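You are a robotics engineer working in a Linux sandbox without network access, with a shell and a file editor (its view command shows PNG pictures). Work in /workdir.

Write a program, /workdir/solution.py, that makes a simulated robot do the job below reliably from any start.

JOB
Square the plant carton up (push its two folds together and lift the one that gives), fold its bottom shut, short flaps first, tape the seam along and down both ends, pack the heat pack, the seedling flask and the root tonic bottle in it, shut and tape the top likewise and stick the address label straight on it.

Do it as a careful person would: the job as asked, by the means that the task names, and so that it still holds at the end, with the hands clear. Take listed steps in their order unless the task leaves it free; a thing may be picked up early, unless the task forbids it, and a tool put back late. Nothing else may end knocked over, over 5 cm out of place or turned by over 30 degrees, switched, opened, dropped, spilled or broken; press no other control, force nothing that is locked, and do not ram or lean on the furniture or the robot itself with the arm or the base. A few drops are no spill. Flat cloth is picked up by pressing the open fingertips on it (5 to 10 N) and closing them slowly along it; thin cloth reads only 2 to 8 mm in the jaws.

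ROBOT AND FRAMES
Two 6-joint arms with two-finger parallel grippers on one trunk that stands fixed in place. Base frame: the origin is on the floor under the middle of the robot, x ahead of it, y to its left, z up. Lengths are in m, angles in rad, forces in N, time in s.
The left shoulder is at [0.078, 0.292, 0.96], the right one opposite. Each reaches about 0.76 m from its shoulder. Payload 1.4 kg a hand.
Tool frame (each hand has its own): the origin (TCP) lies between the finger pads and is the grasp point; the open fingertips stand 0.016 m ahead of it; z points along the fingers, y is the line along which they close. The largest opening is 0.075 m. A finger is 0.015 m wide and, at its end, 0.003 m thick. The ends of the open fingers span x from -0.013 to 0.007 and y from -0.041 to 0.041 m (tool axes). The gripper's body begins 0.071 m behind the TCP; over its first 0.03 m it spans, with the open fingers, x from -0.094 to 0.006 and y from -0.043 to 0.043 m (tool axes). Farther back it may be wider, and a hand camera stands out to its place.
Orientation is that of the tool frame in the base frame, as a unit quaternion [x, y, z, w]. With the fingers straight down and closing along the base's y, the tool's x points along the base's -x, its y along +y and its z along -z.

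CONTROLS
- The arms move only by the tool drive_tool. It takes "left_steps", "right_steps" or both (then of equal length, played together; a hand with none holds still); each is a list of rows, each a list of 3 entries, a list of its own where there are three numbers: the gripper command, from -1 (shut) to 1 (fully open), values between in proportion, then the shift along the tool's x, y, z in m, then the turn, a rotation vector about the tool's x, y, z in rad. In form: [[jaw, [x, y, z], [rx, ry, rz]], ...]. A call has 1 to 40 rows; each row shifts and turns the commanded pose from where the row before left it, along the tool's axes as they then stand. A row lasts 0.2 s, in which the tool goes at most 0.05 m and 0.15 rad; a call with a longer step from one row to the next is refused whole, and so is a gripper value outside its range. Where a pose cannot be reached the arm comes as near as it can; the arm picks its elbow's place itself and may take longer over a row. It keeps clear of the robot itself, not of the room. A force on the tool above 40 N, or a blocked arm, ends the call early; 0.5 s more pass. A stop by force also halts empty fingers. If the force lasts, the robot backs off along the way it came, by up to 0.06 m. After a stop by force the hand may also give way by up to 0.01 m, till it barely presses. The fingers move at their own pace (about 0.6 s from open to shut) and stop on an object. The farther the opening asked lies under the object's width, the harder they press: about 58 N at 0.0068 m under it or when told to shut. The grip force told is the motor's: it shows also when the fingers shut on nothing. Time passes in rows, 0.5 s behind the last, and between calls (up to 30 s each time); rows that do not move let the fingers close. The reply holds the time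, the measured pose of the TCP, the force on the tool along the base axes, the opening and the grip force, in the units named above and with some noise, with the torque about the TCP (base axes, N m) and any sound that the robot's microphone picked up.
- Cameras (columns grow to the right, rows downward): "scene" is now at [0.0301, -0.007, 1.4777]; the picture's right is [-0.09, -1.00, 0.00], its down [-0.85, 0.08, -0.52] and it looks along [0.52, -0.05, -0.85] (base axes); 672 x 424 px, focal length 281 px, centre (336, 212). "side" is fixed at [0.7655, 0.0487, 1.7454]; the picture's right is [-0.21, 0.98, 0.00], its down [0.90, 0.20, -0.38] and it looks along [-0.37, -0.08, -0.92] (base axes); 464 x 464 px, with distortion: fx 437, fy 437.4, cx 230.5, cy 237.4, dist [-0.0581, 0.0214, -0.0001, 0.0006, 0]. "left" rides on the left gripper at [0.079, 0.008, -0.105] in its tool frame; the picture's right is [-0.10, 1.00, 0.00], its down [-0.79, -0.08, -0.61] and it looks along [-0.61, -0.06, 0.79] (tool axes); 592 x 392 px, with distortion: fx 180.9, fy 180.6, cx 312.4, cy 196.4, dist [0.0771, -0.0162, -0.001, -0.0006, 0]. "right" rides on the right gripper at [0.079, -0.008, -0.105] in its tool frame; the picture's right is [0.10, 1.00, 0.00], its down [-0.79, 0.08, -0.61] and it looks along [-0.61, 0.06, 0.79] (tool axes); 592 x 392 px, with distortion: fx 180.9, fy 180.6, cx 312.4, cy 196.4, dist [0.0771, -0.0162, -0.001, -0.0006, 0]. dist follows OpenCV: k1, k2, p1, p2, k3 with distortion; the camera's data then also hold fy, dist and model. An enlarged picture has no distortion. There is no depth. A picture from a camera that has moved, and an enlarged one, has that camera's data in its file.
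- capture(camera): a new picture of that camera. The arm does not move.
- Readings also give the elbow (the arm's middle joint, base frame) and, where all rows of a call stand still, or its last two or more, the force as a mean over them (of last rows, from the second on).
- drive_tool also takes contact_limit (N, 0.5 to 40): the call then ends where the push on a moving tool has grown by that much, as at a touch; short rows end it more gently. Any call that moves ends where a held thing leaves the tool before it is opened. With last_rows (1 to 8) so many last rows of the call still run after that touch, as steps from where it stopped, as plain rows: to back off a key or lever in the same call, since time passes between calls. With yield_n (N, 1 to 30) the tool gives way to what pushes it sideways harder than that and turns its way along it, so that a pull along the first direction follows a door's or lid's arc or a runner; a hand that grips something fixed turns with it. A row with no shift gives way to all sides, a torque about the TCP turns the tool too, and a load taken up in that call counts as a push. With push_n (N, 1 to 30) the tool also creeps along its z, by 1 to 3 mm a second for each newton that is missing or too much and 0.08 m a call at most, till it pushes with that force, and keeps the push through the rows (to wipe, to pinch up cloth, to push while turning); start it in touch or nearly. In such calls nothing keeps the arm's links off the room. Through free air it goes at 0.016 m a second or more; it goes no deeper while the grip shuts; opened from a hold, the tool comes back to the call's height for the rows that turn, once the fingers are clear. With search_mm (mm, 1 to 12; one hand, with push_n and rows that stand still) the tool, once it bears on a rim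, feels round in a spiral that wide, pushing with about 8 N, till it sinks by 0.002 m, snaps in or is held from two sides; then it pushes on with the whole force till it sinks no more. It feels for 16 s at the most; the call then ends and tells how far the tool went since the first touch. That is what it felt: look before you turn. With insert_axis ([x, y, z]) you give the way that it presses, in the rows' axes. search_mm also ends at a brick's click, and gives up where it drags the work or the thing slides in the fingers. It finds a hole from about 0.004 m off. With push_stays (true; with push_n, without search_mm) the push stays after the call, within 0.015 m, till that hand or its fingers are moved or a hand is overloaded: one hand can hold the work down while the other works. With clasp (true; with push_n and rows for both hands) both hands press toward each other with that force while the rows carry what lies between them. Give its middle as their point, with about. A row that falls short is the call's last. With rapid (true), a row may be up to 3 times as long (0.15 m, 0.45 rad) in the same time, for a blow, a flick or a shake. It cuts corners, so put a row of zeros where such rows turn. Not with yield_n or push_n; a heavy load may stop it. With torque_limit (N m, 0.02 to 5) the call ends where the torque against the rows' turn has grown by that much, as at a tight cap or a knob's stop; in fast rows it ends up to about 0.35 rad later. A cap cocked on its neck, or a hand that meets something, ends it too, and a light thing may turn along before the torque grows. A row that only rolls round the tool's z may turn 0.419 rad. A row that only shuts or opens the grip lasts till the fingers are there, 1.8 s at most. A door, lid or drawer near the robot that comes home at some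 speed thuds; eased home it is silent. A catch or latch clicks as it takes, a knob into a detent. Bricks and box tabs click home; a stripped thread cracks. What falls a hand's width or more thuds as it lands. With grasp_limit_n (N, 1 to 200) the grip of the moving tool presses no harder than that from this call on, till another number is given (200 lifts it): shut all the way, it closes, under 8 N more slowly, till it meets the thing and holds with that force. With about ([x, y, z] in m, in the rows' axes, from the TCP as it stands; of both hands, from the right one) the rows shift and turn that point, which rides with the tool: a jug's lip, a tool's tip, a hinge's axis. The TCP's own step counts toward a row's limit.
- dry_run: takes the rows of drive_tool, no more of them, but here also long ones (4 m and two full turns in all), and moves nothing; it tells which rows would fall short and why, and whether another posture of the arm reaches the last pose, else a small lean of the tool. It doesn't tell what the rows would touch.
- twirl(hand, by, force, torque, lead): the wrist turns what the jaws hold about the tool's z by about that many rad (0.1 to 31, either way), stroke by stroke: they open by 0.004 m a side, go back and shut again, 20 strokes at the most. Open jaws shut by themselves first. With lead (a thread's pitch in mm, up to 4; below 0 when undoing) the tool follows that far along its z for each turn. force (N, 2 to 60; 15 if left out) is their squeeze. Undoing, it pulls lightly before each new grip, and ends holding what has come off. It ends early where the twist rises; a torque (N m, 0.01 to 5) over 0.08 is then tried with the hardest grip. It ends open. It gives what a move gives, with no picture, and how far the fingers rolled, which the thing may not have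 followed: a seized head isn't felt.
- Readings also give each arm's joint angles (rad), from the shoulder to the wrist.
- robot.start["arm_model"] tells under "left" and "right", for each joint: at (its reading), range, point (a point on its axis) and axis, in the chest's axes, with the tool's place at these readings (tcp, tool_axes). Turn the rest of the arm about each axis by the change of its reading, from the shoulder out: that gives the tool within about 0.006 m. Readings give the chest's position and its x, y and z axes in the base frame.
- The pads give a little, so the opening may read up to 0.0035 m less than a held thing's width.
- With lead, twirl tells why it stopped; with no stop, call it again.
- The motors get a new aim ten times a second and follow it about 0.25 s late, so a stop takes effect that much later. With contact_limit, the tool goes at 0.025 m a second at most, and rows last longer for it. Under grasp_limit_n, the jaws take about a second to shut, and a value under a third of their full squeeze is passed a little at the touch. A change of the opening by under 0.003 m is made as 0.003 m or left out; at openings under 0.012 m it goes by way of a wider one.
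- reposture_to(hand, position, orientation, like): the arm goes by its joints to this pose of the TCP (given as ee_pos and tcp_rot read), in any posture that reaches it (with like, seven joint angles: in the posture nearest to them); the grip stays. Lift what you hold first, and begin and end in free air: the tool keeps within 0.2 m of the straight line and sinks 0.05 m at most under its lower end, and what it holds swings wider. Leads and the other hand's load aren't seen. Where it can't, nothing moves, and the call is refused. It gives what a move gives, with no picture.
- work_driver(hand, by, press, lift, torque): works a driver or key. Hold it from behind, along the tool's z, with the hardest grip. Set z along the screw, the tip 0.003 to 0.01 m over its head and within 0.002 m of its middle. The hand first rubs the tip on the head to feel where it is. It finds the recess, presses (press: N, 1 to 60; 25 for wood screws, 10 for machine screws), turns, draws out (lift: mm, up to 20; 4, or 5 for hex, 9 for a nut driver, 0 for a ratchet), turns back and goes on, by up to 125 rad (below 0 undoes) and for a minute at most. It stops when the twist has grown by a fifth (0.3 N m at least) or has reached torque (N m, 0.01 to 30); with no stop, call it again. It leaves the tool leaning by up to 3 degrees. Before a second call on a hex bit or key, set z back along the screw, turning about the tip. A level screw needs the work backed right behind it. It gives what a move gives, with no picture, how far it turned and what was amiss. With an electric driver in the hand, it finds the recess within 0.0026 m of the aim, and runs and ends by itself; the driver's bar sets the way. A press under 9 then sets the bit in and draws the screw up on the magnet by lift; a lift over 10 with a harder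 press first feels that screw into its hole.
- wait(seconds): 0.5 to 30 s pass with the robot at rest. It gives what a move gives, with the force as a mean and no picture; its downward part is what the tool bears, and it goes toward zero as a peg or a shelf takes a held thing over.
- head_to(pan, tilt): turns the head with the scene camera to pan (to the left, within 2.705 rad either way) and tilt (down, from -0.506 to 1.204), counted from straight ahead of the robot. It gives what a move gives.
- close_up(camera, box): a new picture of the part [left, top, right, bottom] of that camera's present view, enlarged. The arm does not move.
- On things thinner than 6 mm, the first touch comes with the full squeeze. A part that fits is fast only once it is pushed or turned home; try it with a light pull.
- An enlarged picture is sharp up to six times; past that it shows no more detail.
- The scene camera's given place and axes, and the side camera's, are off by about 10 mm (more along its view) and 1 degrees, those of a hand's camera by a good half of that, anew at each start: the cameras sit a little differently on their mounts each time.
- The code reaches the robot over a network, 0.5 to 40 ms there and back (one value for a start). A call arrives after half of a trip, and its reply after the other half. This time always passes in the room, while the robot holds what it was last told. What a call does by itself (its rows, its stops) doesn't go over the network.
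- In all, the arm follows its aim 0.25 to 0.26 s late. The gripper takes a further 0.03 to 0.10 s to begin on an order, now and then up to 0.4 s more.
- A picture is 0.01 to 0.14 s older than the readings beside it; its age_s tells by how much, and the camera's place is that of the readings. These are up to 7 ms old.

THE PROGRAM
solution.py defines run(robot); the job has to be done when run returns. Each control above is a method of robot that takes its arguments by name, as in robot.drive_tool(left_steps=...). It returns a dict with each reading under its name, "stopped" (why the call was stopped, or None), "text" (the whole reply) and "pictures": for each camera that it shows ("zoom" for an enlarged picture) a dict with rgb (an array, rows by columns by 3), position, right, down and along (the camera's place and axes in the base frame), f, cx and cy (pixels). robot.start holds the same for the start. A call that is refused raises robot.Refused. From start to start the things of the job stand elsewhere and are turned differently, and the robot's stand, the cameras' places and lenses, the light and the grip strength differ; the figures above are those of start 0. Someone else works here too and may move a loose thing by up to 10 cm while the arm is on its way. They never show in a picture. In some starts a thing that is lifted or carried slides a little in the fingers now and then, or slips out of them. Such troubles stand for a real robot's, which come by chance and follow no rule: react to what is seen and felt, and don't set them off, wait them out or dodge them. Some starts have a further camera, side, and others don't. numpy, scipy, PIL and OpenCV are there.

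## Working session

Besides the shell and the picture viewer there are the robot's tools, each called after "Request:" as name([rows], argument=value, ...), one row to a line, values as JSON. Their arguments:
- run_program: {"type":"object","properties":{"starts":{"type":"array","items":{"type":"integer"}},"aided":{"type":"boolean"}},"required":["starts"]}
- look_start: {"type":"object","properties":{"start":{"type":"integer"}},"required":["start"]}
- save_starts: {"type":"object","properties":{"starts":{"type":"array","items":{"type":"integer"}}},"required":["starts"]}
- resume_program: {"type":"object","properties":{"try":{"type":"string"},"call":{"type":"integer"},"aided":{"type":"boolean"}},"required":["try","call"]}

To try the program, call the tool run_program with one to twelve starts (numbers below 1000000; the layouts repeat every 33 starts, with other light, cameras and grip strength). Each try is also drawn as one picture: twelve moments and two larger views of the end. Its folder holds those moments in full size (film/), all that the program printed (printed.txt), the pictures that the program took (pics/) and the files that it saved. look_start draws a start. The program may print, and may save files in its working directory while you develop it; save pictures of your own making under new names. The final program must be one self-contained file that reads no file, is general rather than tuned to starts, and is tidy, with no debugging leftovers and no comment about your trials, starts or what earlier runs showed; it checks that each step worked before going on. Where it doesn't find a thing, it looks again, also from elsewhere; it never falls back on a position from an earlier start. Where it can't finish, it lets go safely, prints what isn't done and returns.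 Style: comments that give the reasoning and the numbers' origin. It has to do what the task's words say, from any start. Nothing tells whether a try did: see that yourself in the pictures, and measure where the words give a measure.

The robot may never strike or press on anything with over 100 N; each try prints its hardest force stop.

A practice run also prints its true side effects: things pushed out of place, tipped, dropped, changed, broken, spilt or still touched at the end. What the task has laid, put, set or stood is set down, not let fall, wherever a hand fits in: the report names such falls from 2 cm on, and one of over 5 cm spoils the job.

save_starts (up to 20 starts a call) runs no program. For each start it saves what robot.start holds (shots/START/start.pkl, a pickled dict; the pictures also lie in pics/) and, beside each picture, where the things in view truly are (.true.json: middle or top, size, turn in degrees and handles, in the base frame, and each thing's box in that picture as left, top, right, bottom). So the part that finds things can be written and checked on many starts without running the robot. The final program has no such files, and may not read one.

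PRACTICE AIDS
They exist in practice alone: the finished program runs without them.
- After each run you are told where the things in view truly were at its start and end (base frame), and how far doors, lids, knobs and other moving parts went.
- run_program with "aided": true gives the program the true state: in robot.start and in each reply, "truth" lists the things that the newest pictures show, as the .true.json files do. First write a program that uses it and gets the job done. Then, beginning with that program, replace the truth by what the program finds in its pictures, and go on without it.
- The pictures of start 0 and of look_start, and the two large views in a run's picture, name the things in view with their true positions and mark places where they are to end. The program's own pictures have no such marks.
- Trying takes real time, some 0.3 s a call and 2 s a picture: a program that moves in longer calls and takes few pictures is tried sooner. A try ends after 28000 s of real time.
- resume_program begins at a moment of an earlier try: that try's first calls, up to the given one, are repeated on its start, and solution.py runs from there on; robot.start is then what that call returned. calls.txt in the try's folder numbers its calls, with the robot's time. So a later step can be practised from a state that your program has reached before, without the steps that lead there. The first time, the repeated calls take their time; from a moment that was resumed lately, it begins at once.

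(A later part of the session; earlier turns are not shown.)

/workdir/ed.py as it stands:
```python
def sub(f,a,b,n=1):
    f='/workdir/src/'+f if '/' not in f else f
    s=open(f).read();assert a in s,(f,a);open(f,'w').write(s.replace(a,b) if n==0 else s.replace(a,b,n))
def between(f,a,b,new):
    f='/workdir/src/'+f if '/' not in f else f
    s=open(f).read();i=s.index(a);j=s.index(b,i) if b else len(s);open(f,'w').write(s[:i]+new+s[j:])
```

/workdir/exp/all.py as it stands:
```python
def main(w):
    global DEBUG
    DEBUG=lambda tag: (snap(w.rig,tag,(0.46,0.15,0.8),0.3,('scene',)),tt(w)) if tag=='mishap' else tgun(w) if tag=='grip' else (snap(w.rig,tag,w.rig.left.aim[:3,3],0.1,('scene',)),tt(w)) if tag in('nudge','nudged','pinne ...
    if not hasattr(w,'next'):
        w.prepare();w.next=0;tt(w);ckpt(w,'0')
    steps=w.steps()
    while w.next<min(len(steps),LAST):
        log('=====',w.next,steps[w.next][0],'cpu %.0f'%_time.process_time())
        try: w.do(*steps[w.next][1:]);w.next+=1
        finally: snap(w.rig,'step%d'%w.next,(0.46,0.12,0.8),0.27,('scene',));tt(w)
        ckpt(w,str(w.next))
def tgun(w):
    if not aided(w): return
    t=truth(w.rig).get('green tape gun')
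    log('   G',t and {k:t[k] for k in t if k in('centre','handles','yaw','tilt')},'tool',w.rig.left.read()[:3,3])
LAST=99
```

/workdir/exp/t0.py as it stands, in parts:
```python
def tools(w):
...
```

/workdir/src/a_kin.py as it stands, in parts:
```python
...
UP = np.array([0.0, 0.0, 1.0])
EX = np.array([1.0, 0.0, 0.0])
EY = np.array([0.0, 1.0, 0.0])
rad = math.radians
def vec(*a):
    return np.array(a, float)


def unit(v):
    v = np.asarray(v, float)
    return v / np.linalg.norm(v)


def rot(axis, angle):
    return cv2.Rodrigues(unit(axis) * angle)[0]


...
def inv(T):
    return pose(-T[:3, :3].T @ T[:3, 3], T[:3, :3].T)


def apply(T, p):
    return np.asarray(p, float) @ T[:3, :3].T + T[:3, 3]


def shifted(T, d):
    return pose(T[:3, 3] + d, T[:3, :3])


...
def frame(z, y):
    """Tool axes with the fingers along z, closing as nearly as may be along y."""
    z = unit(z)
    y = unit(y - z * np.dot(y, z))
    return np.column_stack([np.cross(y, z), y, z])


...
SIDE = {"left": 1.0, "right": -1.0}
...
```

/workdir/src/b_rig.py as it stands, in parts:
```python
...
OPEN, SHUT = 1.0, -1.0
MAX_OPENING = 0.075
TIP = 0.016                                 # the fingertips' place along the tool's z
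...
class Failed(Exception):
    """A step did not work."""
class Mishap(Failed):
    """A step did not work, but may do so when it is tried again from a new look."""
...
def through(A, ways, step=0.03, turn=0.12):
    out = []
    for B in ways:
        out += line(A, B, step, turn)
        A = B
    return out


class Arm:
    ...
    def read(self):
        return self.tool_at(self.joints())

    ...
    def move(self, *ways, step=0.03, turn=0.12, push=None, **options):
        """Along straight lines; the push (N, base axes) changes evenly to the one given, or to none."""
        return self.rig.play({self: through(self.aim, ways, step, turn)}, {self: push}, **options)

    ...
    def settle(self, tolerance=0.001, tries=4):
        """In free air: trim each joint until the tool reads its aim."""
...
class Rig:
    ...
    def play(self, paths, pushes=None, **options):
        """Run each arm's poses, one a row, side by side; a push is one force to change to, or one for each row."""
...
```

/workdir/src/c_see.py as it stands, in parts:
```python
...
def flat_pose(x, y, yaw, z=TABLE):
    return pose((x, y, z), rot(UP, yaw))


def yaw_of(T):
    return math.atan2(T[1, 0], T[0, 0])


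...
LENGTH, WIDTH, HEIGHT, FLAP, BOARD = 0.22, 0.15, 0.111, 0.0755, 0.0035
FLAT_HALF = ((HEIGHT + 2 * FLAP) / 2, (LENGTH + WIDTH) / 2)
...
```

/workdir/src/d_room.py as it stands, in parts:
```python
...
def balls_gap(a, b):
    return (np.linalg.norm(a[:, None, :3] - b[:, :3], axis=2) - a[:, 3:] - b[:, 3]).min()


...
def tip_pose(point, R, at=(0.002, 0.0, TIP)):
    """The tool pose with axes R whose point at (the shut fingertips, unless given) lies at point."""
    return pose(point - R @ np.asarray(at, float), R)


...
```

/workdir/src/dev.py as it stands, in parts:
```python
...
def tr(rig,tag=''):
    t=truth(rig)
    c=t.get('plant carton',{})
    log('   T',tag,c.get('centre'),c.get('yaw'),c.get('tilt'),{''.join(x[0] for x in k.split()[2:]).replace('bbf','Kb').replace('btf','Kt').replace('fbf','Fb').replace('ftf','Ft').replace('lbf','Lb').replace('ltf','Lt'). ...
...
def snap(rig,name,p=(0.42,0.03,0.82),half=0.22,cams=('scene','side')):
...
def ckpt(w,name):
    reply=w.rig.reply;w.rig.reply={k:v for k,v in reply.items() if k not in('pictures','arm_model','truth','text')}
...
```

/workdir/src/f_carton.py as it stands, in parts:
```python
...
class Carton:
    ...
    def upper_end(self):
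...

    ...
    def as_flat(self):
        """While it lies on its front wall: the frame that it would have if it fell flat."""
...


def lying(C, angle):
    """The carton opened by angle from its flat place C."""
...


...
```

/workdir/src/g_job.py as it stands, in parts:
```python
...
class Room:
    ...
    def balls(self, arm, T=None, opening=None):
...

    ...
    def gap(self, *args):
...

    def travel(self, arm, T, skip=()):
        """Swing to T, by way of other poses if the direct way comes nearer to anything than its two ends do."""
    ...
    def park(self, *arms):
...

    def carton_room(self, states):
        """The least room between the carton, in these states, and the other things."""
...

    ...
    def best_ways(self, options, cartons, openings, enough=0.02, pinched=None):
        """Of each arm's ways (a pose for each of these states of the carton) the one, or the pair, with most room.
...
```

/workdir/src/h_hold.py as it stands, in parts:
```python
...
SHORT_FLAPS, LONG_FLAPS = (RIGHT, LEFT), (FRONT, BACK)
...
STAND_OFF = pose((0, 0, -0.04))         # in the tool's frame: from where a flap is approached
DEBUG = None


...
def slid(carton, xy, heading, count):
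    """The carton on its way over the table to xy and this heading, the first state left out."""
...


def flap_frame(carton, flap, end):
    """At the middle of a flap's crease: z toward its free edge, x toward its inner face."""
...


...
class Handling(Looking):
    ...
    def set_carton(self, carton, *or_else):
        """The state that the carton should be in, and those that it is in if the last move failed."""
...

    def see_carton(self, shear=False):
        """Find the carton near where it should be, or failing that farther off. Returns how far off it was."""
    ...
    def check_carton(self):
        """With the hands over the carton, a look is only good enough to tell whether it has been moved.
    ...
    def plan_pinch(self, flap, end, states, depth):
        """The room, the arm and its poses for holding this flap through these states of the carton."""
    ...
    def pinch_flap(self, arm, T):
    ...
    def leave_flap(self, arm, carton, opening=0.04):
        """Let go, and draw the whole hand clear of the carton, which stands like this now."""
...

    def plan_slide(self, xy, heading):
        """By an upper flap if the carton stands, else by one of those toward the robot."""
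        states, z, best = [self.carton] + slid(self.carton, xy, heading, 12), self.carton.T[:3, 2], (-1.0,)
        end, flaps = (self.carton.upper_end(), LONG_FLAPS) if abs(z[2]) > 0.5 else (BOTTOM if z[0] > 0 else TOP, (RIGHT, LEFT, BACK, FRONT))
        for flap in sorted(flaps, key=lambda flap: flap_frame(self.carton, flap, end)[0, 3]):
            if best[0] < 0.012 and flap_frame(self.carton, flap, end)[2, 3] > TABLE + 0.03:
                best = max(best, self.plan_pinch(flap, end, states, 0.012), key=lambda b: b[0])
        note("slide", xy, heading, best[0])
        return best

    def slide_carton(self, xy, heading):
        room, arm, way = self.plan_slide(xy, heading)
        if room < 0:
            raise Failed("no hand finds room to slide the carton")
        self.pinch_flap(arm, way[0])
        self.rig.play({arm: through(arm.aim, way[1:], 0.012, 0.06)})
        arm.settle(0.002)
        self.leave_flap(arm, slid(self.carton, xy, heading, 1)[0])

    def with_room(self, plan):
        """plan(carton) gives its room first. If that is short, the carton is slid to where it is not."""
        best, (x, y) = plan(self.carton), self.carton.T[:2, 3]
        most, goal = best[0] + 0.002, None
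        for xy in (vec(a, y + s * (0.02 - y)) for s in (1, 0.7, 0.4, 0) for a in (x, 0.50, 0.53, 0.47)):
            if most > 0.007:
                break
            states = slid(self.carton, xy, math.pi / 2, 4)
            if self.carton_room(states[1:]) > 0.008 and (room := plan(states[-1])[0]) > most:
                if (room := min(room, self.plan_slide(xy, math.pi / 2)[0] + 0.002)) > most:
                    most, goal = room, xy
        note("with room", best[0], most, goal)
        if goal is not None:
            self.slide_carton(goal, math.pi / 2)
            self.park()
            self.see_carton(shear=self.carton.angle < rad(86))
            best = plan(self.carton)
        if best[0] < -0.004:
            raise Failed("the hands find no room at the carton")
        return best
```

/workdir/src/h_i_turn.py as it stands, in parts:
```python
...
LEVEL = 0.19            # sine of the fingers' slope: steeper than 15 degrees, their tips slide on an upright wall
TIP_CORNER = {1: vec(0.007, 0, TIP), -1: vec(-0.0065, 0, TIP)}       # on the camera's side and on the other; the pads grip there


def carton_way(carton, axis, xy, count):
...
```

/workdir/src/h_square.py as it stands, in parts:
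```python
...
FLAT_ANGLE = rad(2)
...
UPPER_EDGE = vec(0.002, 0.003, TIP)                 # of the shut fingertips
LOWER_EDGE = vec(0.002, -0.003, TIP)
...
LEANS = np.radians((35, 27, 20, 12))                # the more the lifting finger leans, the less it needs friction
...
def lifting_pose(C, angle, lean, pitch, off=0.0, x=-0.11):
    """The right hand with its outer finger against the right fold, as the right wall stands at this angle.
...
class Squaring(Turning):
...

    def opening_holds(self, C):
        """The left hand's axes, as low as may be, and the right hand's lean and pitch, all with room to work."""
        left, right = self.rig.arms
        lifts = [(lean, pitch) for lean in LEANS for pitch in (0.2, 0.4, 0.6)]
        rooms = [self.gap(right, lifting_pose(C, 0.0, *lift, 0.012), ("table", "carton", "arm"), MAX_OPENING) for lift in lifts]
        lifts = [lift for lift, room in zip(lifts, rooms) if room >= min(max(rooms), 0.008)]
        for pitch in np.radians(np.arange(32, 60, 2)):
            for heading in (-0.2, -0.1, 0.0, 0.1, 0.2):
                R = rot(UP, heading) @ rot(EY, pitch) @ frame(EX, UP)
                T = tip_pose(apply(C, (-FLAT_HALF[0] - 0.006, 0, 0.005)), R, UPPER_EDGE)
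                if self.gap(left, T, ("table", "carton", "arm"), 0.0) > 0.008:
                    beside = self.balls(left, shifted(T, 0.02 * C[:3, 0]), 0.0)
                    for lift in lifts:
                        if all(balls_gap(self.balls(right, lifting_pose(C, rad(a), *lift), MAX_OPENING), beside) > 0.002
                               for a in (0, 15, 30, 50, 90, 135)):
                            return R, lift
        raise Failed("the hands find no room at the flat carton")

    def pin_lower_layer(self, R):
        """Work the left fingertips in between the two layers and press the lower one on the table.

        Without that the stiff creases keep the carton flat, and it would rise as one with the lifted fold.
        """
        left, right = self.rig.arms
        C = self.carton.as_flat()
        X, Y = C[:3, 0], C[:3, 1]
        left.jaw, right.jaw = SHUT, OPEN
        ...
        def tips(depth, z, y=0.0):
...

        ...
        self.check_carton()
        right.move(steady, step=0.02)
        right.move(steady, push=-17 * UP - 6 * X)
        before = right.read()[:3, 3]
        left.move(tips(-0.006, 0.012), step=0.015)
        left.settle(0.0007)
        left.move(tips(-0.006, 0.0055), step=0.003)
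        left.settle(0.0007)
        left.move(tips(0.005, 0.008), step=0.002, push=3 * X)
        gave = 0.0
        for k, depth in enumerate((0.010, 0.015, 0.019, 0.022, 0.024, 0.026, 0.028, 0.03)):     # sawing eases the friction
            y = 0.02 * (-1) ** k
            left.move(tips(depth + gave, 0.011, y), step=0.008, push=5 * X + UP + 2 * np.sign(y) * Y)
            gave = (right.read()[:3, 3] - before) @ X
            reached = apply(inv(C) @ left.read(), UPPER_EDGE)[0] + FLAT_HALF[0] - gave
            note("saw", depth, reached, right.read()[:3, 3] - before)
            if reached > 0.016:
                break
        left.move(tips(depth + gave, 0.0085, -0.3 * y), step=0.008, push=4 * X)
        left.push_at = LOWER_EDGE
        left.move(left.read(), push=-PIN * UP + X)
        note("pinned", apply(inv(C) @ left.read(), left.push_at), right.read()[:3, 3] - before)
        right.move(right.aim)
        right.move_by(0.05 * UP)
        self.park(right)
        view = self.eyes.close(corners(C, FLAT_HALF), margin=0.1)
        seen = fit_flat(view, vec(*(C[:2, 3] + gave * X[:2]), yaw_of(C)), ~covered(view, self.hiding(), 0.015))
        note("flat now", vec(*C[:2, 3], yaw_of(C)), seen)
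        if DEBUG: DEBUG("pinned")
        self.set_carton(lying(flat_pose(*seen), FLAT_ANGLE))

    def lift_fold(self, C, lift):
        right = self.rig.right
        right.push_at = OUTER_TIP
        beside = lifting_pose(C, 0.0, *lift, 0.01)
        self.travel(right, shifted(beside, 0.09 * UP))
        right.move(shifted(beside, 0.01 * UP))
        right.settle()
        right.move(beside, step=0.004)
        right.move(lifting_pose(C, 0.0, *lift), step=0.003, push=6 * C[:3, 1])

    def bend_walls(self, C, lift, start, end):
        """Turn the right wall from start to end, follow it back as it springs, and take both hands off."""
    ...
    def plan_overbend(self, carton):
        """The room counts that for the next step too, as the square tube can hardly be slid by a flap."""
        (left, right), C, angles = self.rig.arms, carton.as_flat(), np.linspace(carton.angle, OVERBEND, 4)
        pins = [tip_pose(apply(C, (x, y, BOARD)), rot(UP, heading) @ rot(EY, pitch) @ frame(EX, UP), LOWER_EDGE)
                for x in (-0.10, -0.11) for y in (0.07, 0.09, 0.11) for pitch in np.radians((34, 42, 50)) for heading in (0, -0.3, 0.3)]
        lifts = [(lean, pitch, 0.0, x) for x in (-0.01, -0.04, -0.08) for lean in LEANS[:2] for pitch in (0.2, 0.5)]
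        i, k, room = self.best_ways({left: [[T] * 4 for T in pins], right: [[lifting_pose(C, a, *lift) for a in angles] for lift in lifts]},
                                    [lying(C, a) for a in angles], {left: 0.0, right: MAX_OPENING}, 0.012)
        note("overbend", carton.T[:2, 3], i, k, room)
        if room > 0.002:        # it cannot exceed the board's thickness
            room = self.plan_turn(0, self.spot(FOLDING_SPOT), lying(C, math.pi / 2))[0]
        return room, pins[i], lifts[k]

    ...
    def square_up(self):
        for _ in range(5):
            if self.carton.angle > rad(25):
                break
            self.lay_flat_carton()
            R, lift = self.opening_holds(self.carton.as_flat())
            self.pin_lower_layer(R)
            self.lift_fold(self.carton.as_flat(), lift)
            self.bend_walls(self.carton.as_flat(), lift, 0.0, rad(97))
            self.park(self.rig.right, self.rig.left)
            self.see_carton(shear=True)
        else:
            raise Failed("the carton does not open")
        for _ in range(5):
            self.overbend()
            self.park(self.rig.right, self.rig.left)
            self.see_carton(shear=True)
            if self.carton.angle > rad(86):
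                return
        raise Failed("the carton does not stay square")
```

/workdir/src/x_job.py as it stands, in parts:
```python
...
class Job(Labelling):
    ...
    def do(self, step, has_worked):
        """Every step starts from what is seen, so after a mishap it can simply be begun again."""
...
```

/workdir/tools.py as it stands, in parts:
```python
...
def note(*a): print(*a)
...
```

```bash
cd /workdir && cp -r src src_old12 && grep -n "plan_slide\|slide_carton\|with_room" src/*.py | cut -c1-120 && python3 - <<'E'
from ed import *
s=open('src/h_hold.py').read()
i=s.index("    def plan_slide(self")
s=s[:i]+'''    def slide_carton(self, xy, heading):
        """The standing carton is led by one of its upper long flaps."""
        states, end, best = [self.carton] + slid(self.carton, xy, heading, 12), self.carton.upper_end(), (-1.0,)
        for flap in sorted(LONG_FLAPS, key=lambda flap: flap_frame(self.carton, flap, end)[0, 3]):
            if best[0] < 0.012:
                best = max(best, self.plan_pinch(flap, end, states, 0.012), key=lambda b: b[0])
        note("slide", xy, heading, best[0])
        if best[0] < 0:
            raise Failed("no hand finds room to slide the carton")
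        _, arm, way = best
        self.pinch_flap(arm, way[0])
        self.rig.play({arm: through(arm.aim, way[1:], 0.012, 0.06)})
        arm.settle(0.002)
        self.leave_flap(arm, states[-1])

    def plan_push(self, arm, states):
        """The room and the way for pushing the lying tube sideways, with both fingertips at the foot of a short wall.

        A pinched flap would not do: the soft tube follows the hand's errors and folds up.
        """
        s, height = SIDE[arm.hand], 0.012
        foot = vec(0, FLAT_HALF[1] - (s < 0) * LENGTH - height / math.tan(states[0].angle) + s * BOARD, height)
        holds = [tip_pose(foot, rot(EX, -s * rad(lean)) @ frame(-UP, side * EX)) for lean in (20, 35, 5, 50, 62) for side in (1, -1)]
        frames = [c.as_flat() for c in states]
        ways = [[frames[0] @ shifted(T, (0, 0.015 * s, z)) for z in (0.04, 0)] + [C @ T for C in frames] for T in holds]
        i, room = self.best_ways({arm: ways}, states[:1] * 2 + states, {arm: MAX_OPENING}, 0.015)
        note("push", arm.hand, i, room)
        return min(room, self.carton_room(states[1:])), ways[i]

    def push_tube(self, arm, way, goal):
        arm.jaw, arm.push_at = OPEN, vec(0, 0, TIP)
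        self.travel(arm, way[0])
        self.check_carton()
        arm.move(way[1], step=0.015)
        arm.settle(0.002)
        arm.move(*way[2:], step=0.008)
        arm.settle(0.002, 2)
        arm.move(way[-1] @ inv(way[2]) @ way[0], step=0.015)
        self.set_carton(goal)
        self.park()
        self.see_carton(shear=True)

    def with_room(self, plan):
        """plan(carton) gives its room first. If that is short, a lying tube is pushed to where it is not."""
        best = plan(self.carton)
        most, push = best[0] + 0.002, None
        for dy in (-0.04, 0.04, -0.07, -0.10, 0.07, -0.13) if abs(self.carton.T[2, 2]) < 0.5 else ():
            if most > 0.009:
                break
            states = [self.carton] + slid(self.carton, self.carton.T[:2, 3] + (0, dy), math.pi / 2, 4)
            arm = self.rig.left if dy < 0 else self.rig.right
            room, way = self.plan_push(arm, states)
            if room > most and (room := min(room, plan(states[-1])[0])) > most:
                most, push = room, (arm, way, states[-1])
        note("with room", best[0], most, push and push[2].T[:2, 3])
        if push:
            self.push_tube(*push)
            best = plan(self.carton)
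        if best[0] < -0.004:
            raise Failed("the hands find no room at the carton")
        return best
'''
open('src/h_hold.py','w').write(s)
sub('src/h_square.py','''            note("saw", depth, reached, right.read()[:3, 3] - before)
''','''            note("saw", depth, reached, right.read()[:3, 3] - before, apply(inv(C) @ left.read(), UPPER_EDGE))
            if DEBUG: DEBUG("saw")
''')
sub('src/h_square.py','''        left.move(tips(0.005, 0.008), step=0.002, push=3 * X)
''','''        note("at edge", apply(inv(C) @ left.read(), UPPER_EDGE))
        if DEBUG: DEBUG("saw")
        left.move(tips(0.005, 0.008), step=0.002, push=3 * X)
        note("entered", apply(inv(C) @ left.read(), UPPER_EDGE))
        if DEBUG: DEBUG("saw")
''')
sub('src/h_square.py','''        note("flat now", vec(*C[:2, 3], yaw_of(C)), seen)
''','''        note("flat now", vec(*C[:2, 3], yaw_of(C)), seen, apply(inv(flat_pose(*seen)) @ left.read(), LOWER_EDGE))
''')
sub('src/h_square.py',"The room counts that for the next step too, as the square tube can hardly be slid by a flap.","The room counts that for the next step too, which saves a push.")
E
cat > exp/saw.py <<'E'
exec_all=None
def main(w):
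    global DEBUG
    DEBUG=lambda tag: (snap(w.rig,tag,w.rig.left.aim[:3,3]+(0.01,0,-0.01),0.05,('left',)),tr(w.rig)) if tag in('saw','pinned') else None
    steps=w.steps()
    w.do(*steps[2][1:]);tr(w.rig);w.next=3;ckpt(w,'3')
    w.do(*steps[3][1:]);tr(w.rig);w.next=4;ckpt(w,'4')
E
./mj -s4 -kwith,push 6 9 18 | grep -v "take_gun\|nudge" | cut -c1-420; ./mk exp/saw.py 96 2 42
```

```text
src/h_hold.py:144:    def plan_slide(self, xy, heading):
src/h_hold.py:154:    def slide_carton(self, xy, heading):
src/h_hold.py:155:        room, arm, way = self.plan_slide(xy, heading)
src/h_hold.py:163:    def with_room(self, plan):
src/h_hold.py:172:                if (room := min(room, self.plan_slide(xy, math.pi / 2)[0] + 0.002)) > most:
src/h_hold.py:176:            self.slide_carton(goal, math.pi / 2)
src/h_i_turn.py:66:        _, holds = self.with_room(partial(self.plan_turn, axis, xy))
src/h_square.py:210:        _, pin, lift = self.with_room(self.plan_overbend)
src/j_fold.py:81:            self.slide_carton(xy, heading)
6   square the carton up: bend_walls told arms 0.020 push left 5 0.012 | with room -0.001 0.011 [0.504 0.11 ]
6   stand it bottom up:  with room 0.011 0.013 None
6 (12s)
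9   square the carton up: bend_walls told arms 0.017 push left 5 0.012 | push right 3 -0.021 | push left 5 0.012 | push left 5 0.012 | push right 7 -0.025 | push left 5 0.012 | with room -0.02 0.004 [0.505 0.099]
9   stand it bottom up: go left margin 0.022 push left 6 -0.003 | push right 3 -0.007 | push left 6 -0.003 | push left 6 -0.003 | push right 3 -0.007 | push left 6 -0.003 | with room 0.005 0.007 None
9 (16s)
18   square the carton up:  push left 5 0.012 | with room 0.004 0.012 [0.504 0.105]
18   stand it bottom up:  with room 0.015 0.017 None
18 (12s)
resume try runs/096_start42 call 207
```

Request:
resume_program(try="runs/096_start42", call=207, aided=true)

```text
start 42: the program ran to its end; ended at 429 s after 115 calls; force stops 0; side effects: none; picture: runs/099_start42/film.png
truly, at the start (base frame, m): heat pack middle [0.669, 0.316, 0.751], turned 94.0 degrees; plant carton inside top [0.473, 0.146, 0.818], turned -100.0 degrees; seedling flask middle [0.428, 0.324, 0.779], turned -92.0 degrees; root tonic bottle middle [0.517, 0.32, 0.781], turned -118.0 degrees; address label middle [0.461, -0.188, 0.815], turned -124.0 degrees; plant carton back bottom flap middle [0.403, 0.007, 0.751], turned to 0.0 degrees (shut 90.0, open 0.0); plant carton left bottom flap middle [0.44, 0.188, 0.748], turned to 0.0 degrees (shut 90.0, open 0.0); plant carton front bottom flap middle [0.43, 0.154, 0.742], turned to 0.0 degrees (shut 90.0, open 0.0); plant carton back wall middle [0.495, -0.01, 0.751], turned to 178.0 degrees (shut 90.0, open 0.0); label feeder middle [0.482, -0.202, 0.777], turned -124.0 degrees; plant carton left wall middle [0.529, 0.172, 0.748], turned to 2.0 degrees (shut 90.0, open 0.0); plant carton back top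 flap middle [0.587, -0.027, 0.751], turned to 0.0 degrees (shut 90.0, open 0.0); green tape gun middle [0.52, 0.478, 0.769], turned -2.0 degrees; plant carton left top flap middle [0.617, 0.155, 0.748], turned to 0.0 degrees (shut 90.0, open 0.0); plant carton front top flap middle [0.614, 0.12, 0.742], turned to 0.0 degrees (shut 90.0, open 0.0)
truly, at the end (base frame, m): plant carton middle [0.41, 0.029, 0.871], turned -89.0 degrees; heat pack middle [0.552, 0.486, 0.751], turned -159.0 degrees; plant carton inside top [0.487, 0.031, 0.921], turned -89.0 degrees; seedling flask middle [0.338, 0.488, 0.779], turned -51.0 degrees; root tonic bottle middle [0.418, 0.489, 0.781], turned -88.0 degrees; address label middle [0.461, -0.188, 0.815], turned -124.0 degrees; green tape gun middle [0.25, 0.726, 0.769], turned -19.0 degrees; parts block middle [0.408, -0.72, 0.748], turned -90.0 degrees; level float middle [0.408, -0.763, 0.789], turned -90.0 degrees; pot deck middle [0.518, -0.495, 0.754], turned -2.0 degrees; level tube middle [0.408, -0.812, 0.78], turned -90.0 degrees
truly, parts that move: plant carton back bottom flap turns from 90 (shut) to 0 (open) degrees: 0 at the start, -6.1 to 1.1 on the way, 1 at the end; plant carton left bottom flap turns from 90 (shut) to 0 (open) degrees: 0 at the start, 0 to 1.3 on the way, 1 at the end; plant carton front bottom flap turns from 90 (shut) to 0 (open) degrees: 0 at the start, -0.1 to 2.4 on the way, -0 at the end; plant carton back wall turns from 90 (shut) to 0 (open) degrees: 178 at the start, 45 to 178 on the way, 91.8 at the end; plant carton left wall turns from 90 (shut) to 0 (open) degrees: 2 at the start, 2 to 135 on the way, 88.2 at the end; plant carton back top flap turns from 90 (shut) to 0 (open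) degrees: 0 at the start, 0 to 0.1 on the way, 0.1 at the end; plant carton left top flap turns from 90 (shut) to 0 (open) degrees: 0 at the start, 0 to 0 on the way, 0 at the end; plant carton front top flap turns from 90 (shut) to 0 (open) degrees: 0 at the start, 0 to 1.3 on the way, 1.3 at the end
```

```bash
cd /workdir && ./lg 99 42 "" 90 190 | grep -v "carry\|\] see " | sed -E "s/'(Kt|Ft|Lb|Lt|Rb|Rt|bw)': [-0-9.]+,? ?//g"
```

```text
[209] flat [ 0.5009  0.0632 -0.1801] [0.5075 0.1457 0.05  ]
[209] slide flat [0, 0] 0.007163489946148016
[212] carton False [0.5034 0.062  0.7461] 2.0 [36281] fill 0.994 off 0.0025
[215] behind [array([-0.0032,  0.0013,  0.    ]), array([ 0.0007,  0.002 , -0.    ])]
[222] flat [0.5104 0.1406 0.0259] [0.5104 0.1481 0.05  ]
[225] carton False [0.5035 0.1407 0.7461] 2.0 [37601] fill 0.903 off 0.0087
[237] at edge [-0.1378  0.0004  0.0055]
   T  [0.516, 0.216, 0.742] -89.0 0 {'Kb': 0.5, 'Fb': 0.0, 'lw': 2.0, }
[239] entered [-0.1287 -0.0031  0.009 ]
   T  [0.516, 0.216, 0.742] -89.0 0 {'Kb': 0.5, 'Fb': -0.0, 'lw': 2.0}
[241] saw 0.01 0.007123619616129579 [ 0.0016  0.0005 -0.0006] [-0.1223  0.0223  0.01  ]
   T  [0.539, 0.208, 0.742] -101.0 0 {'Kb': -0.4, 'Fb': 0.0, 'lw': 2.0}
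[243] saw 0.015 0.008288918745853191 [ 0.0052 -0.0038 -0.0006] [-0.1176 -0.0123  0.0119]
   T  [0.52, 0.215, 0.742] -85.0 0 {'Kb': -2.7, 'Fb': 0.0, 'lw': 2.0, }
[245] saw 0.019 0.014868387784306693 [ 0.0075 -0.0008 -0.0004] [-0.1086  0.0145  0.0093]
   T  [0.547, 0.21, 0.742] -98.0 0 {'Kb': -3.5, 'Fb': 0.0, 'lw': 2.0}
[247] saw 0.022 0.019728609294678883 [ 0.0075 -0.0019 -0.0005] [-0.1038 -0.0223  0.013 ]
   T  [0.512, 0.225, 0.742] -76.0 0 {'Kb': -6.1, 'Fb': 0.0, 'lw': 2.0}
[250] pinned [-0.1082 -0.0211 -0.0009] [ 0.0079 -0.0015 -0.0005]
[254] flat now [0.5104 0.1406 0.0259] [0.5248 0.1512 0.208 ] [-0.1265 -0.0084 -0.0009]
   T  [0.517, 0.225, 0.742] -78.0 0 {'Kb': -3.1, 'Fb': -0.1, 'lw': 2.1, }
[272] carton False [0.5218 0.1746 0.7991] 47.812429233154525 [52092] fill 0.945 off 0.0049
[272] overbend [0.5218 0.1746] 0 8 -0.044544077975115365
[272] push left 5 0.011564221286261667
[272] overbend [0.5218 0.1346] 0 8 -0.009473107571995598
[272] push right 6 -0.0258176157675006
[272] push left 5 0.011564221286261667
[272] overbend [0.5218 0.1046] 0 8 0.0034999999999999476
[272] push left 5 0.011564221286261667
[272] overbend [0.5218 0.0746] 0 8 0.0034999999999999476
[272] push right 7 -0.0273411372782216
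[272] push left 5 0.011564221286261667
[272] with room -0.044544077975115365 0.00739639758482924 [0.5218 0.1046]
[274] carton False [0.5237 0.1759 0.7991] 47.812429233154525 [53177] fill 0.953 off 0.0037
[281] carton False [0.5337 0.0955 0.7784] 27.75890640357571 [52147] fill 0.945 off 0.0420
[282] carton True [0.5356 0.0959 0.7763] 25.968413293791887 [25389] fill 0.942 off 0.0463
[282] overbend [0.5356 0.0959] 1 8 -0.0026675334935549744
[297] carton False [0.5304 0.1635 0.8185] 89.63661067714797 [51562] fill 0.945 off 0.0127
[298] carton False [0.5298 0.1635 0.8185] 89.63661067714797 [49668] fill 0.944 off 0.0006
   T  [0.535, 0.162, 0.742] -86.0 0 {'Kb': 1.0, 'lw': 90.9}
CKPT 3 302
[302] push left 3 -0.004173704853784561
[302] push right 7 0.0
[302] push left 3 -0.004173704853784568
[302] push left 3 -0.004173704853784568
[302] push right 7 0.0
[302] push left 3 -0.004173704853784561
[302] with room 0.002068484937790438 0.004068484937790438 None
[305] carton False [0.5298 0.1629 0.8185] 89.63661067714797 [44670] fill 0.942 off 0.0006
[313] squeeze 0.002762744545540513
[318] carton False [0.4819 0.0312 0.871 ] 89.63661067714797 [60475] fill 0.930 off 0.0019
   T  [0.41, 0.029, 0.871] -89.0 90 {}
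CKPT 4 322
```

```bash
cd /workdir && sed -n 272,283p runs/099_start42/calls.txt | cut -c1-150; ls runs/099_start42/film runs/099_start42/pics | tr '\n' ' ' | cut -c1-1500; python3 - <<'E'
import pickle,numpy as np
R=pickle.load(open('/workdir/runs/099_start42/rec.pkl','rb'))
for r in R:
    if 268<=r['n']<=298:
        x=r['r'];t={t['name']:t for t in x.get('truth',[])}
        lw=t.get('plant carton left wall',{})
        print(r['n'],r['name'],x.get('time'),x.get('left_ee_pos'),x.get('left_contact_force'),{k:v for k,v in lw.items() if k in('joint','angle','opened','turned_to','part')} or list(lw.items())[-2:])
E
```

```text
272 320.3 s close_up
273 327.5 s drive_tool
274 327.5 s close_up
275 328.7 s drive_tool
276 332.0 s drive_tool
277 332.8 s drive_tool
278 333.5 s drive_tool
279 334.6 s drive_tool
280 338.0 s drive_tool
281 338.0 s close_up
282 338.1 s close_up
283 343.3 s drive_tool
runs/099_start42/film: 00_208s.png 01_209s.png 02_234s.png 03_234s.png 04_247s.png 05_277s.png 06_296s.png 07_332s.png 08_350s.png 09_369s.png 10_413s.png 11_429s.png  runs/099_start42/pics: 239_zoom.json 239_zoom.png 240_scene.json 240_scene.png 241_zoom.json 241_zoom.png 244_zoom.json 244_zoom.png 255_scene.json 255_scene.png 256_zoom.json 256_zoom.png 260_zoom.json 260_zoom.png 273_left.json 273_left.png 275_left.json 275_left.png 278_left.json 278_left.png 280_left.json 280_left.png 282_left.json 282_left.png 284_left.json 284_left.png 291_zoom.json 291_zoom.png 292_left.json 292_left.png 311_zoom.json 311_zoom.png 313_zoom.json 313_zoom.png 321_zoom.json 321_zoom.png 322_zoom.json 322_zoom.png 340_zoom.json 340_zoom.png 341_zoom.json 341_zoom.png 342_zoom.json 342_zoom.png 343_zoom.json 343_zoom.png 344_zoom.json 344_zoom.png 345_zoom.json 345_zoom.png 348_zoom.json 348_zoom.png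 362_zoom.json 362_zoom.png 363_zoom.json 363_zoom.png 364_zoom.json 364_zoom.png 365_zoom.json 365_zoom.png 366_zoom.json 366_zoom.png 
268 drive_tool 307.6 [0.3954, 0.1074, 0.7574] [0.0, 0.3, -1.8] [('now', 46.1), ('shut_open', [90.0, 0.0])]
269 drive_tool 308.7 [0.3783, 0.1097, 0.7829] [2.8, -0.6, -4.7] [('now', 46.1), ('shut_open', [90.0, 0.0])]
270 drive_tool 313.3 [0.378, 0.1096, 0.7837] [2.0, -0.6, -3.6] [('now', 46.1), ('shut_open', [90.0, 0.0])]
271 drive_tool 320.3 [0.2576, 0.5477, 1.0084] [-3.4, -7.0, -5.2] [('now', 46.1), ('shut_open', [90.0, 0.0])]
272 close_up None None None [('now', 46.1), ('shut_open', [90.0, 0.0])]
273 drive_tool 327.5 [0.5001, 0.346, 0.8133] [-7.9, -0.9, 0.4] [('now', 46.1), ('shut_open', [90.0, 0.0])]
274 close_up None None None [('now', 46.1), ('shut_open', [90.0, 0.0])]
275 drive_tool 328.7 [0.4978, 0.3454, 0.7711] [-2.3, 0.0, 2.5] [('now', 46.1), ('shut_open', [90.0, 0.0])]
276 drive_tool 332.0 [0.5335, 0.2641, 0.7757] [-8.8, 0.1, 1.6] [('now', 35.1), ('shut_open', [90.0, 0.0])]
277 drive_tool 332.8 [0.5341, 0.2624, 0.7743] [-5.2, 1.1, 2.6] [('now', 31.4), ('shut_open', [90.0, 0.0])]
278 drive_tool 333.5 [0.5341, 0.2609, 0.7737] [3.9, 1.9, 3.9] [('now', 28.7), ('shut_open', [90.0, 0.0])]
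279 drive_tool 334.6 [0.5244, 0.2731, 0.7998] [0.1, -0.4, -3.0] [('now', 29.8), ('shut_open', [90.0, 0.0])]
280 drive_tool 338.0 [0.2601, 0.5472, 1.0092] [5.7, 5.6, 2.4] []
281 close_up None None None []
282 close_up None None None []
283 drive_tool 343.3 [0.2598, 0.5472, 1.009] [2.8, 2.2, 1.3] [('now', 29.8), ('shut_open', [90.0, 0.0])]
284 drive_tool 350.5 [0.3823, 0.1405, 0.7938] [0.5, -1.4, 5.2] [('now', 28.7), ('shut_open', [90.0, 0.0])]
285 drive_tool 352.0 [0.4201, 0.1452, 0.7598] [-2.3, -0.2, 4.2] [('now', 28.9), ('shut_open', [90.0, 0.0])]
286 drive_tool 353.1 [0.4163, 0.1456, 0.7526] [-1.3, -1.4, 13.0] [('now', 28.9), ('shut_open', [90.0, 0.0])]
287 drive_tool 354.2 [0.4163, 0.1457, 0.7527] [-0.8, -2.3, 12.5] [('now', 28.9), ('shut_open', [90.0, 0.0])]
288 drive_tool 362.6 [0.4161, 0.1464, 0.7526] [0.2, -1.6, 12.6] [('now', 135.0), ('shut_open', [90.0, 0.0])]
289 wait 369.1 [0.4161, 0.1465, 0.7525] [-0.5, -2.4, 12.6] [('now', 135.0), ('shut_open', [90.0, 0.0])]
290 drive_tool 371.8 [0.4161, 0.1464, 0.7526] [0.3, -0.7, 12.9] [('now', 98.2), ('shut_open', [90.0, 0.0])]
291 drive_tool 373.7 [0.4161, 0.1464, 0.7526] [-0.4, -0.7, 11.8] [('now', 90.9), ('shut_open', [90.0, 0.0])]
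292 drive_tool 374.8 [0.421, 0.1451, 0.7594] [-3.1, 0.5, -3.0] [('now', 90.9), ('shut_open', [90.0, 0.0])]
293 drive_tool 376.1 [0.3809, 0.1426, 0.7862] [0.2, 0.7, -4.6] [('now', 90.9), ('shut_open', [90.0, 0.0])]
294 drive_tool 381.4 [0.3808, 0.1426, 0.7862] [1.9, 0.3, -4.5] [('now', 90.9), ('shut_open', [90.0, 0.0])]
295 drive_tool 391.1 [0.2754, 0.591, 1.0499] [1.2, 3.7, 2.7] []
296 drive_tool 392.0 [0.2576, 0.5465, 1.0068] [4.4, 6.8, 3.3] [('now', 90.9), ('shut_open', [90.0, 0.0])]
297 close_up None None None [('now', 90.9), ('shut_open', [90.0, 0.0])]
298 close_up None None None [('now', 90.9), ('shut_open', [90.0, 0.0])]
```

```bash
cd /workdir && python3 - <<'E'
from ed import *
between('src/h_hold.py','    def plan_push(self','    def with_room(','''    def plan_push(self, arm, states):
        """The room and the way for pushing the lying tube sideways, with both fingertips at the foot of a short wall.

        A push on a leaning wall would fold the tube up, so there the fingertips glide on the table and meet the fold.
        """
        s, height = SIDE[arm.hand], 0.03 if states[0].angle > rad(75) else 0.001
        foot = vec(0, FLAT_HALF[1] - (s < 0) * LENGTH + s * BOARD, height)
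        holds = [tip_pose(foot, rot(EX, -s * rad(lean)) @ frame(-UP, -s * side * EX), TIP_CORNER[side])
                 for lean in ((35, 50, 62) if height > 0.01 else (0, 5, 10)) for side in (1, -1)]
        frames = [c.as_flat() for c in states]
        ways = [[frames[0] @ shifted(T, (0, 0.015 * s, z)) for z in (0.04, 0)] + [C @ T for C in frames] for T in holds]
        i, room = self.best_ways({arm: [[shifted(T, 0.01 * UP) for T in way] for way in ways]}, states[:1] * 2 + states, {arm: MAX_OPENING}, 0.01)
        note("push", arm.hand, i, room)
        return min(room, self.carton_room(states[1:])), ways[i]

    def push_tube(self, arm, way, goal):
        arm.jaw, arm.push_at = OPEN, vec(0, 0, TIP)
        self.travel(arm, way[0])
        self.check_carton()
        arm.move(shifted(way[1], 0.006 * UP), step=0.015)
        arm.settle()
        arm.move(way[1], push=-UP)
        arm.move(*way[2:], step=0.008, push=-UP + unit((way[-1] - way[2])[:3, 3]))
        arm.move(way[-1] @ inv(way[2]) @ way[0], step=0.015)
        self.set_carton(goal)
        self.park()
        self.see_carton(shear=True)

''')
sub('src/h_i_turn.py','''TIP_CORNER = {1: vec(0.007, 0, TIP), -1: vec(-0.0065, 0, TIP)}       # on the camera's side and on the other; the pads grip there
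''','')
sub('src/h_hold.py','''DEBUG = None
''','''TIP_CORNER = {1: vec(0.007, 0, TIP), -1: vec(-0.0065, 0, TIP)}       # on the camera's side and on the other; the pads grip there
DEBUG = None
''')
between('src/h_square.py','    def opening_holds(','    def pin_lower_layer(','''    def plan_lift(self, C, beside):
        """The right hand's lean and pitch with most room at the fold, of those that keep off the left arm; and that room."""
        right, best = self.rig.right, (-1.0, None)
        for lift in [(lean, pitch) for lean in LEANS for pitch in (0.2, 0.4, 0.6)]:
            room = min(0.008, self.gap(right, lifting_pose(C, 0.0, *lift, 0.012), ("table", "carton", "arm"), MAX_OPENING))
            if room > best[0] and all(balls_gap(self.balls(right, lifting_pose(C, rad(a), *lift), MAX_OPENING), beside) > 0.002
                                      for a in (0, 15, 30, 50, 90, 135)):
                best = (room, lift)
        return best

    def entry_axes(self, C):
        """The left hand's axes, as low as may be, that leave both hands room to work."""
        left, best = self.rig.left, (-0.005, None)
        for pitch, heading in ((p, h) for p in np.radians(np.arange(32, 60, 2)) for h in (-0.2, -0.1, 0.0, 0.1, 0.2)):
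            R = rot(UP, heading) @ rot(EY, pitch) @ frame(EX, UP)
            T = tip_pose(apply(C, (-FLAT_HALF[0] - 0.006, 0, 0.005)), R, UPPER_EDGE)
            if self.gap(left, T, ("table", "carton", "arm"), 0.0) > 0.008:
                room = self.plan_lift(C, self.balls(left, shifted(T, 0.02 * C[:3, 0]), 0.0))[0]
                if room > best[0] + 0.004:
                    best = (room, R)
                if room > 0.004:
                    break
        if best[1] is None:
            raise Failed("the hands find no room at the flat carton")
        return best[1]

''')
sub('src/h_square.py','''        left.move(tips(depth + gave, 0.0085, -0.3 * y), step=0.008, push=4 * X)
''','''        left.move(tips(depth + gave, 0.01, -0.1 * y), step=0.008, push=4 * X - 2 * np.sign(y) * Y)
        left.move(tips(depth + gave, 0.0085), push=4 * X)
''')
sub('src/h_square.py','''        self.set_carton(lying(flat_pose(*seen), FLAT_ANGLE))

    def lift_fold(self, C, lift):
        right = self.rig.right
''','''        self.set_carton(lying(flat_pose(*seen), FLAT_ANGLE))
        if apply(inv(flat_pose(*seen)) @ left.read(), LOWER_EDGE)[0] < -FLAT_HALF[0] - 0.002:
            raise Mishap("the fingertips did not get into the carton")

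    def open_carton(self):
        """Lift the right fold, pressing it toward the left one, and bend the walls up."""
        (left, right), C = self.rig.arms, self.carton.as_flat()
        room, lift = self.plan_lift(C, self.balls(left))
        note("lift", room, lift)
        if room < -0.005:
            raise Mishap("the right hand finds no room at the fold")
''')
sub('src/h_square.py','''        right.move(lifting_pose(C, 0.0, *lift), step=0.003, push=6 * C[:3, 1])
''','''        right.move(lifting_pose(C, 0.0, *lift), step=0.003, push=6 * C[:3, 1])
        self.bend_walls(C, lift, 0.0, rad(97))
''')
sub('src/h_square.py','''            R, lift = self.opening_holds(self.carton.as_flat())
            self.pin_lower_layer(R)
            self.lift_fold(self.carton.as_flat(), lift)
            self.bend_walls(self.carton.as_flat(), lift, 0.0, rad(97))
''','''            self.pin_lower_layer(self.entry_axes(self.carton.as_flat()))
            self.open_carton()
''')
sub('src/h_square.py','''            if DEBUG: DEBUG("saw")
            if reached''','''            if reached''')
s=open('src/h_square.py').read().replace('''        if DEBUG: DEBUG("saw")\n''','');open('src/h_square.py','w').write(s)
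sub('src/h_square.py','''            if reached > 0.016:''','''            if DEBUG: DEBUG("saw")
            if reached > 0.016:''')
E
python3 - <<'E'
exec(open('/workdir/tools.py').read())
for s in (1,-1):
  for side in (1,-1): print(s,side,frame(-UP,-s*side*EX)[:,0])
E
./mj -s4 -kwith,push,lift 6 9 18 5 16| grep -v "take_gun\|nudge" | cut -c1-330
cat > exp/saw.py <<'E'
def main(w):
    global DEBUG
    DEBUG=lambda tag: tr(w.rig) if tag in('saw','pinned') else None
    steps=w.steps()
    w.do(*steps[2][1:]);tr(w.rig);w.next=3;ckpt(w,'3')
    w.do(*steps[3][1:]);tr(w.rig);w.next=4;ckpt(w,'4')
E
./mk exp/saw.py 96 2 42
```

```text
1 1 [ 0. -1.  0.]
1 -1 [0. 1. 0.]
-1 1 [0. 1. 0.]
-1 -1 [ 0. -1.  0.]
6   square the carton up:  lift 0.008 (np.float64(0.47123889803846897), 0.2) | push left 0 0.01 | with room -0.001 0.01 [0.504 0.11 ]
6   stand it bottom up:  with room 0.011 0.013 None
6 (13s)
9   square the carton up:  lift 0.008 (np.float64(0.6108652381980153), 0.4) | push left 0 0.01 | push right 4 -0.046 | push left 0 0.01 | push left 0 0.01 | push right 4 -0.07 | push left 0 0.01 | with room -0.02 0.004 [0.505 0.099]
9   stand it bottom up: go left margin 0.022 push left 0 0.01 | push right 1 -0.005 | push left 0 0.01 | with room 0.005 0.01 [0.505 0.086]
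9 (20s)
18   square the carton up:  lift 0.008 (np.float64(0.6108652381980153), 0.2) | push left 5 0.008 | push right 4 -0.03 | push left 5 0.008 | push left 5 0.008 | push right 4 -0.049 | push left 5 0.008 | with room 0.004 0.008 [0.504 0.105]
18   stand it bottom up:  with room 0.015 0.017 None
18 (14s)
5   square the carton up: overbend left own 0.019; bend_walls left own 0.018 lift 0.008 (np.float64(0.47123889803846897), 0.4) | with room 0.011 0.013 None
5   stand it bottom up:  with room 0.011 0.013 None
5 (10s)
16   square the carton up: overbend left own 0.019; bend_walls right margin 0.022; bend_walls left own 0.018 lift 0.008 (np.float64(0.47123889803846897), 0.2) | with room 0.011 0.013 None
16   stand it bottom up:  with room 0.011 0.013 None
16 (14s)
resume try runs/096_start42 call 207
```

Request:
resume_program(try="runs/096_start42", call=207, aided=true)

```text
start 42: the program ran to its end; ended at 425 s after 109 calls; force stops 0; side effects: none; picture: runs/100_start42/film.png
truly, at the start (base frame, m): heat pack middle [0.669, 0.316, 0.751], turned 94.0 degrees; plant carton inside top [0.473, 0.146, 0.818], turned -100.0 degrees; seedling flask middle [0.428, 0.324, 0.779], turned -92.0 degrees; root tonic bottle middle [0.517, 0.32, 0.781], turned -118.0 degrees; address label middle [0.461, -0.188, 0.815], turned -124.0 degrees; plant carton back bottom flap middle [0.403, 0.007, 0.751], turned to 0.0 degrees (shut 90.0, open 0.0); plant carton left bottom flap middle [0.44, 0.188, 0.748], turned to 0.0 degrees (shut 90.0, open 0.0); plant carton front bottom flap middle [0.43, 0.154, 0.742], turned to 0.0 degrees (shut 90.0, open 0.0); plant carton back wall middle [0.495, -0.01, 0.751], turned to 178.0 degrees (shut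 90.0, open 0.0); label feeder middle [0.482, -0.202, 0.777], turned -124.0 degrees; plant carton left wall middle [0.529, 0.172, 0.748], turned to 2.0 degrees (shut 90.0, open 0.0); plant carton back top flap middle [0.587, -0.027, 0.751], turned to 0.0 degrees (shut 90.0, open 0.0); green tape gun middle [0.52, 0.478, 0.769], turned -2.0 degrees; plant carton left top flap middle [0.617, 0.155, 0.748], turned to 0.0 degrees (shut 90.0, open 0.0); plant carton front top flap middle [0.614, 0.12, 0.742], turned to 0.0 degrees (shut 90.0, open 0.0)
truly, at the end (base frame, m): plant carton middle [0.409, 0.029, 0.871], turned -88.0 degrees; heat pack middle [0.552, 0.486, 0.751], turned -159.0 degrees; plant carton inside top [0.485, 0.033, 0.921], turned -88.0 degrees; seedling flask middle [0.338, 0.488, 0.779], turned -51.0 degrees; root tonic bottle middle [0.418, 0.489, 0.781], turned -88.0 degrees; address label middle [0.461, -0.188, 0.815], turned -124.0 degrees; green tape gun middle [0.25, 0.726, 0.769], turned -19.0 degrees; parts block middle [0.408, -0.72, 0.748], turned -90.0 degrees; level float middle [0.408, -0.763, 0.789], turned -90.0 degrees; pot deck middle [0.518, -0.495, 0.754], turned -2.0 degrees; level tube middle [0.408, -0.812, 0.78], turned -90.0 degrees
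truly, parts that move: plant carton back bottom flap turns from 90 (shut) to 0 (open) degrees: 0 at the start, -3.8 to 0.5 on the way, -1.2 at the end; plant carton left bottom flap turns from 90 (shut) to 0 (open) degrees: 0 at the start, 0 to 0.4 on the way, 0.3 at the end; plant carton front bottom flap turns from 90 (shut) to 0 (open) degrees: 0 at the start, -0.1 to 0 on the way, 0 at the end; plant carton back wall turns from 90 (shut) to 0 (open) degrees: 178 at the start, 45 to 178 on the way, 92.5 at the end; plant carton left wall turns from 90 (shut) to 0 (open) degrees: 2 at the start, 2 to 135 on the way, 87.5 at the end; plant carton back top flap turns from 90 (shut) to 0 (open) degrees: 0 at the start, 0 to 0.2 on the way, 0.2 at the end; plant carton left top flap turns from 90 (shut) to 0 (open) degrees: 0 at the start, 0 to 0 on the way, 0 at the end; plant carton front top flap turns from 90 (shut) to 0 (open) degrees: 0 at the start, 0 to 0 on the way, 0 at the end
```

```bash
cd /workdir && ./lg 100 42 "" 90 170 | grep -v "carry\|\] see \|push \|overbend" | sed -E "s/'(Kt|Ft|Lb|Lt|Rb|Rt|bw|Fb)': [-0-9.]+,? ?//g"
```

```text
[209] flat [ 0.5009  0.0632 -0.1801] [0.5075 0.1457 0.05  ]
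[209] slide flat [0, 0] 0.007163489946148016
[212] carton False [0.5034 0.062  0.7461] 2.0 [36499] fill 0.994 off 0.0025
[215] behind [array([-0.0029,  0.0016,  0.    ]), array([ 0.0005,  0.0014, -0.    ])]
[222] flat [0.5099 0.1411 0.0205] [0.5074 0.1461 0.05  ]
[225] carton False [0.5018 0.1411 0.7461] 2.0 [37852] fill 0.908 off 0.0118
[237] at edge [-0.1365 -0.0018  0.0056]
[238] entered [-0.1316  0.      0.0069]
[239] saw 0.01 0.005901485459628328 [ 0.0035 -0.0009 -0.0001] [-0.1216  0.0262  0.0107]
   T  [0.541, 0.205, 0.742] -102.0 0 {'Kb': -0.2, 'lw': 2.0}
[240] saw 0.015 0.0069160885160570226 [ 0.0078 -0.0055  0.    ] [-0.1164 -0.0077  0.0099]
   T  [0.528, 0.211, 0.742] -89.0 0 {'Kb': -1.1, 'lw': 2.0}
[241] saw 0.019 0.014831920135101873 [ 0.01   -0.0039  0.0004] [-0.1063  0.0248  0.0097]
   T  [0.56, 0.196, 0.742] -107.0 0 {'Kb': -2.4, 'lw': 2.0}
[242] saw 0.022 0.017897791626552112 [ 0.0103 -0.0054  0.0002] [-0.1029 -0.019   0.0109]
   T  [0.523, 0.218, 0.742] -81.0 0 {'Kb': -3.8, 'lw': 2.0}
[245] pinned [-0.1068 -0.0138 -0.0012] [ 0.0096 -0.0031 -0.    ]
[249] flat now [0.5099 0.1411 0.0205] [0.5289 0.1459 0.1249] [-0.1268 -0.005  -0.001 ]
   T  [0.528, 0.221, 0.742] -83.0 0 {'Kb': -3.2, 'lw': 2.1, }
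[249] lift 0.008 (np.float64(0.3490658503988659), 0.6)
[265] carton False [0.5283 0.1724 0.8003] 49.244823720981586 [55604] fill 0.946 off 0.0069
[265] with room -0.046342126278394735 0.009401137033618057 [0.5283 0.1024]
[267] carton False [0.5283 0.1724 0.8003] 49.244823720981586 [56120] fill 0.949 off 0.0000
[277] carton False [0.5283 0.0999 0.7951] 43.515245769673356 [54002] fill 0.942 off 0.0106
[291] carton False [0.5283 0.1574 0.8185] 89.27851205519121 [46515] fill 0.948 off 0.0085
[292] carton False [0.5283 0.1574 0.8185] 89.27851205519121 [47029] fill 0.947 off 0.0000
   T  [0.534, 0.156, 0.742] -90.0 0 {'Kb': -1.2, 'lw': 90.9}
CKPT 3 296
[296] with room 0.00903674112262648 0.01103674112262648 None
[299] carton False [0.5283 0.1567 0.8185] 89.27851205519121 [42277] fill 0.944 off 0.0013
[307] squeeze 0.002969016314580769
[312] carton False [0.4794 0.03   0.871 ] 89.27851205519121 [61836] fill 0.940 off 0.0052
   T  [0.409, 0.029, 0.871] -88.0 90 {}
CKPT 4 316
```

```bash
cd /workdir
./mk exp/all.py
```

```text
(no output)
```

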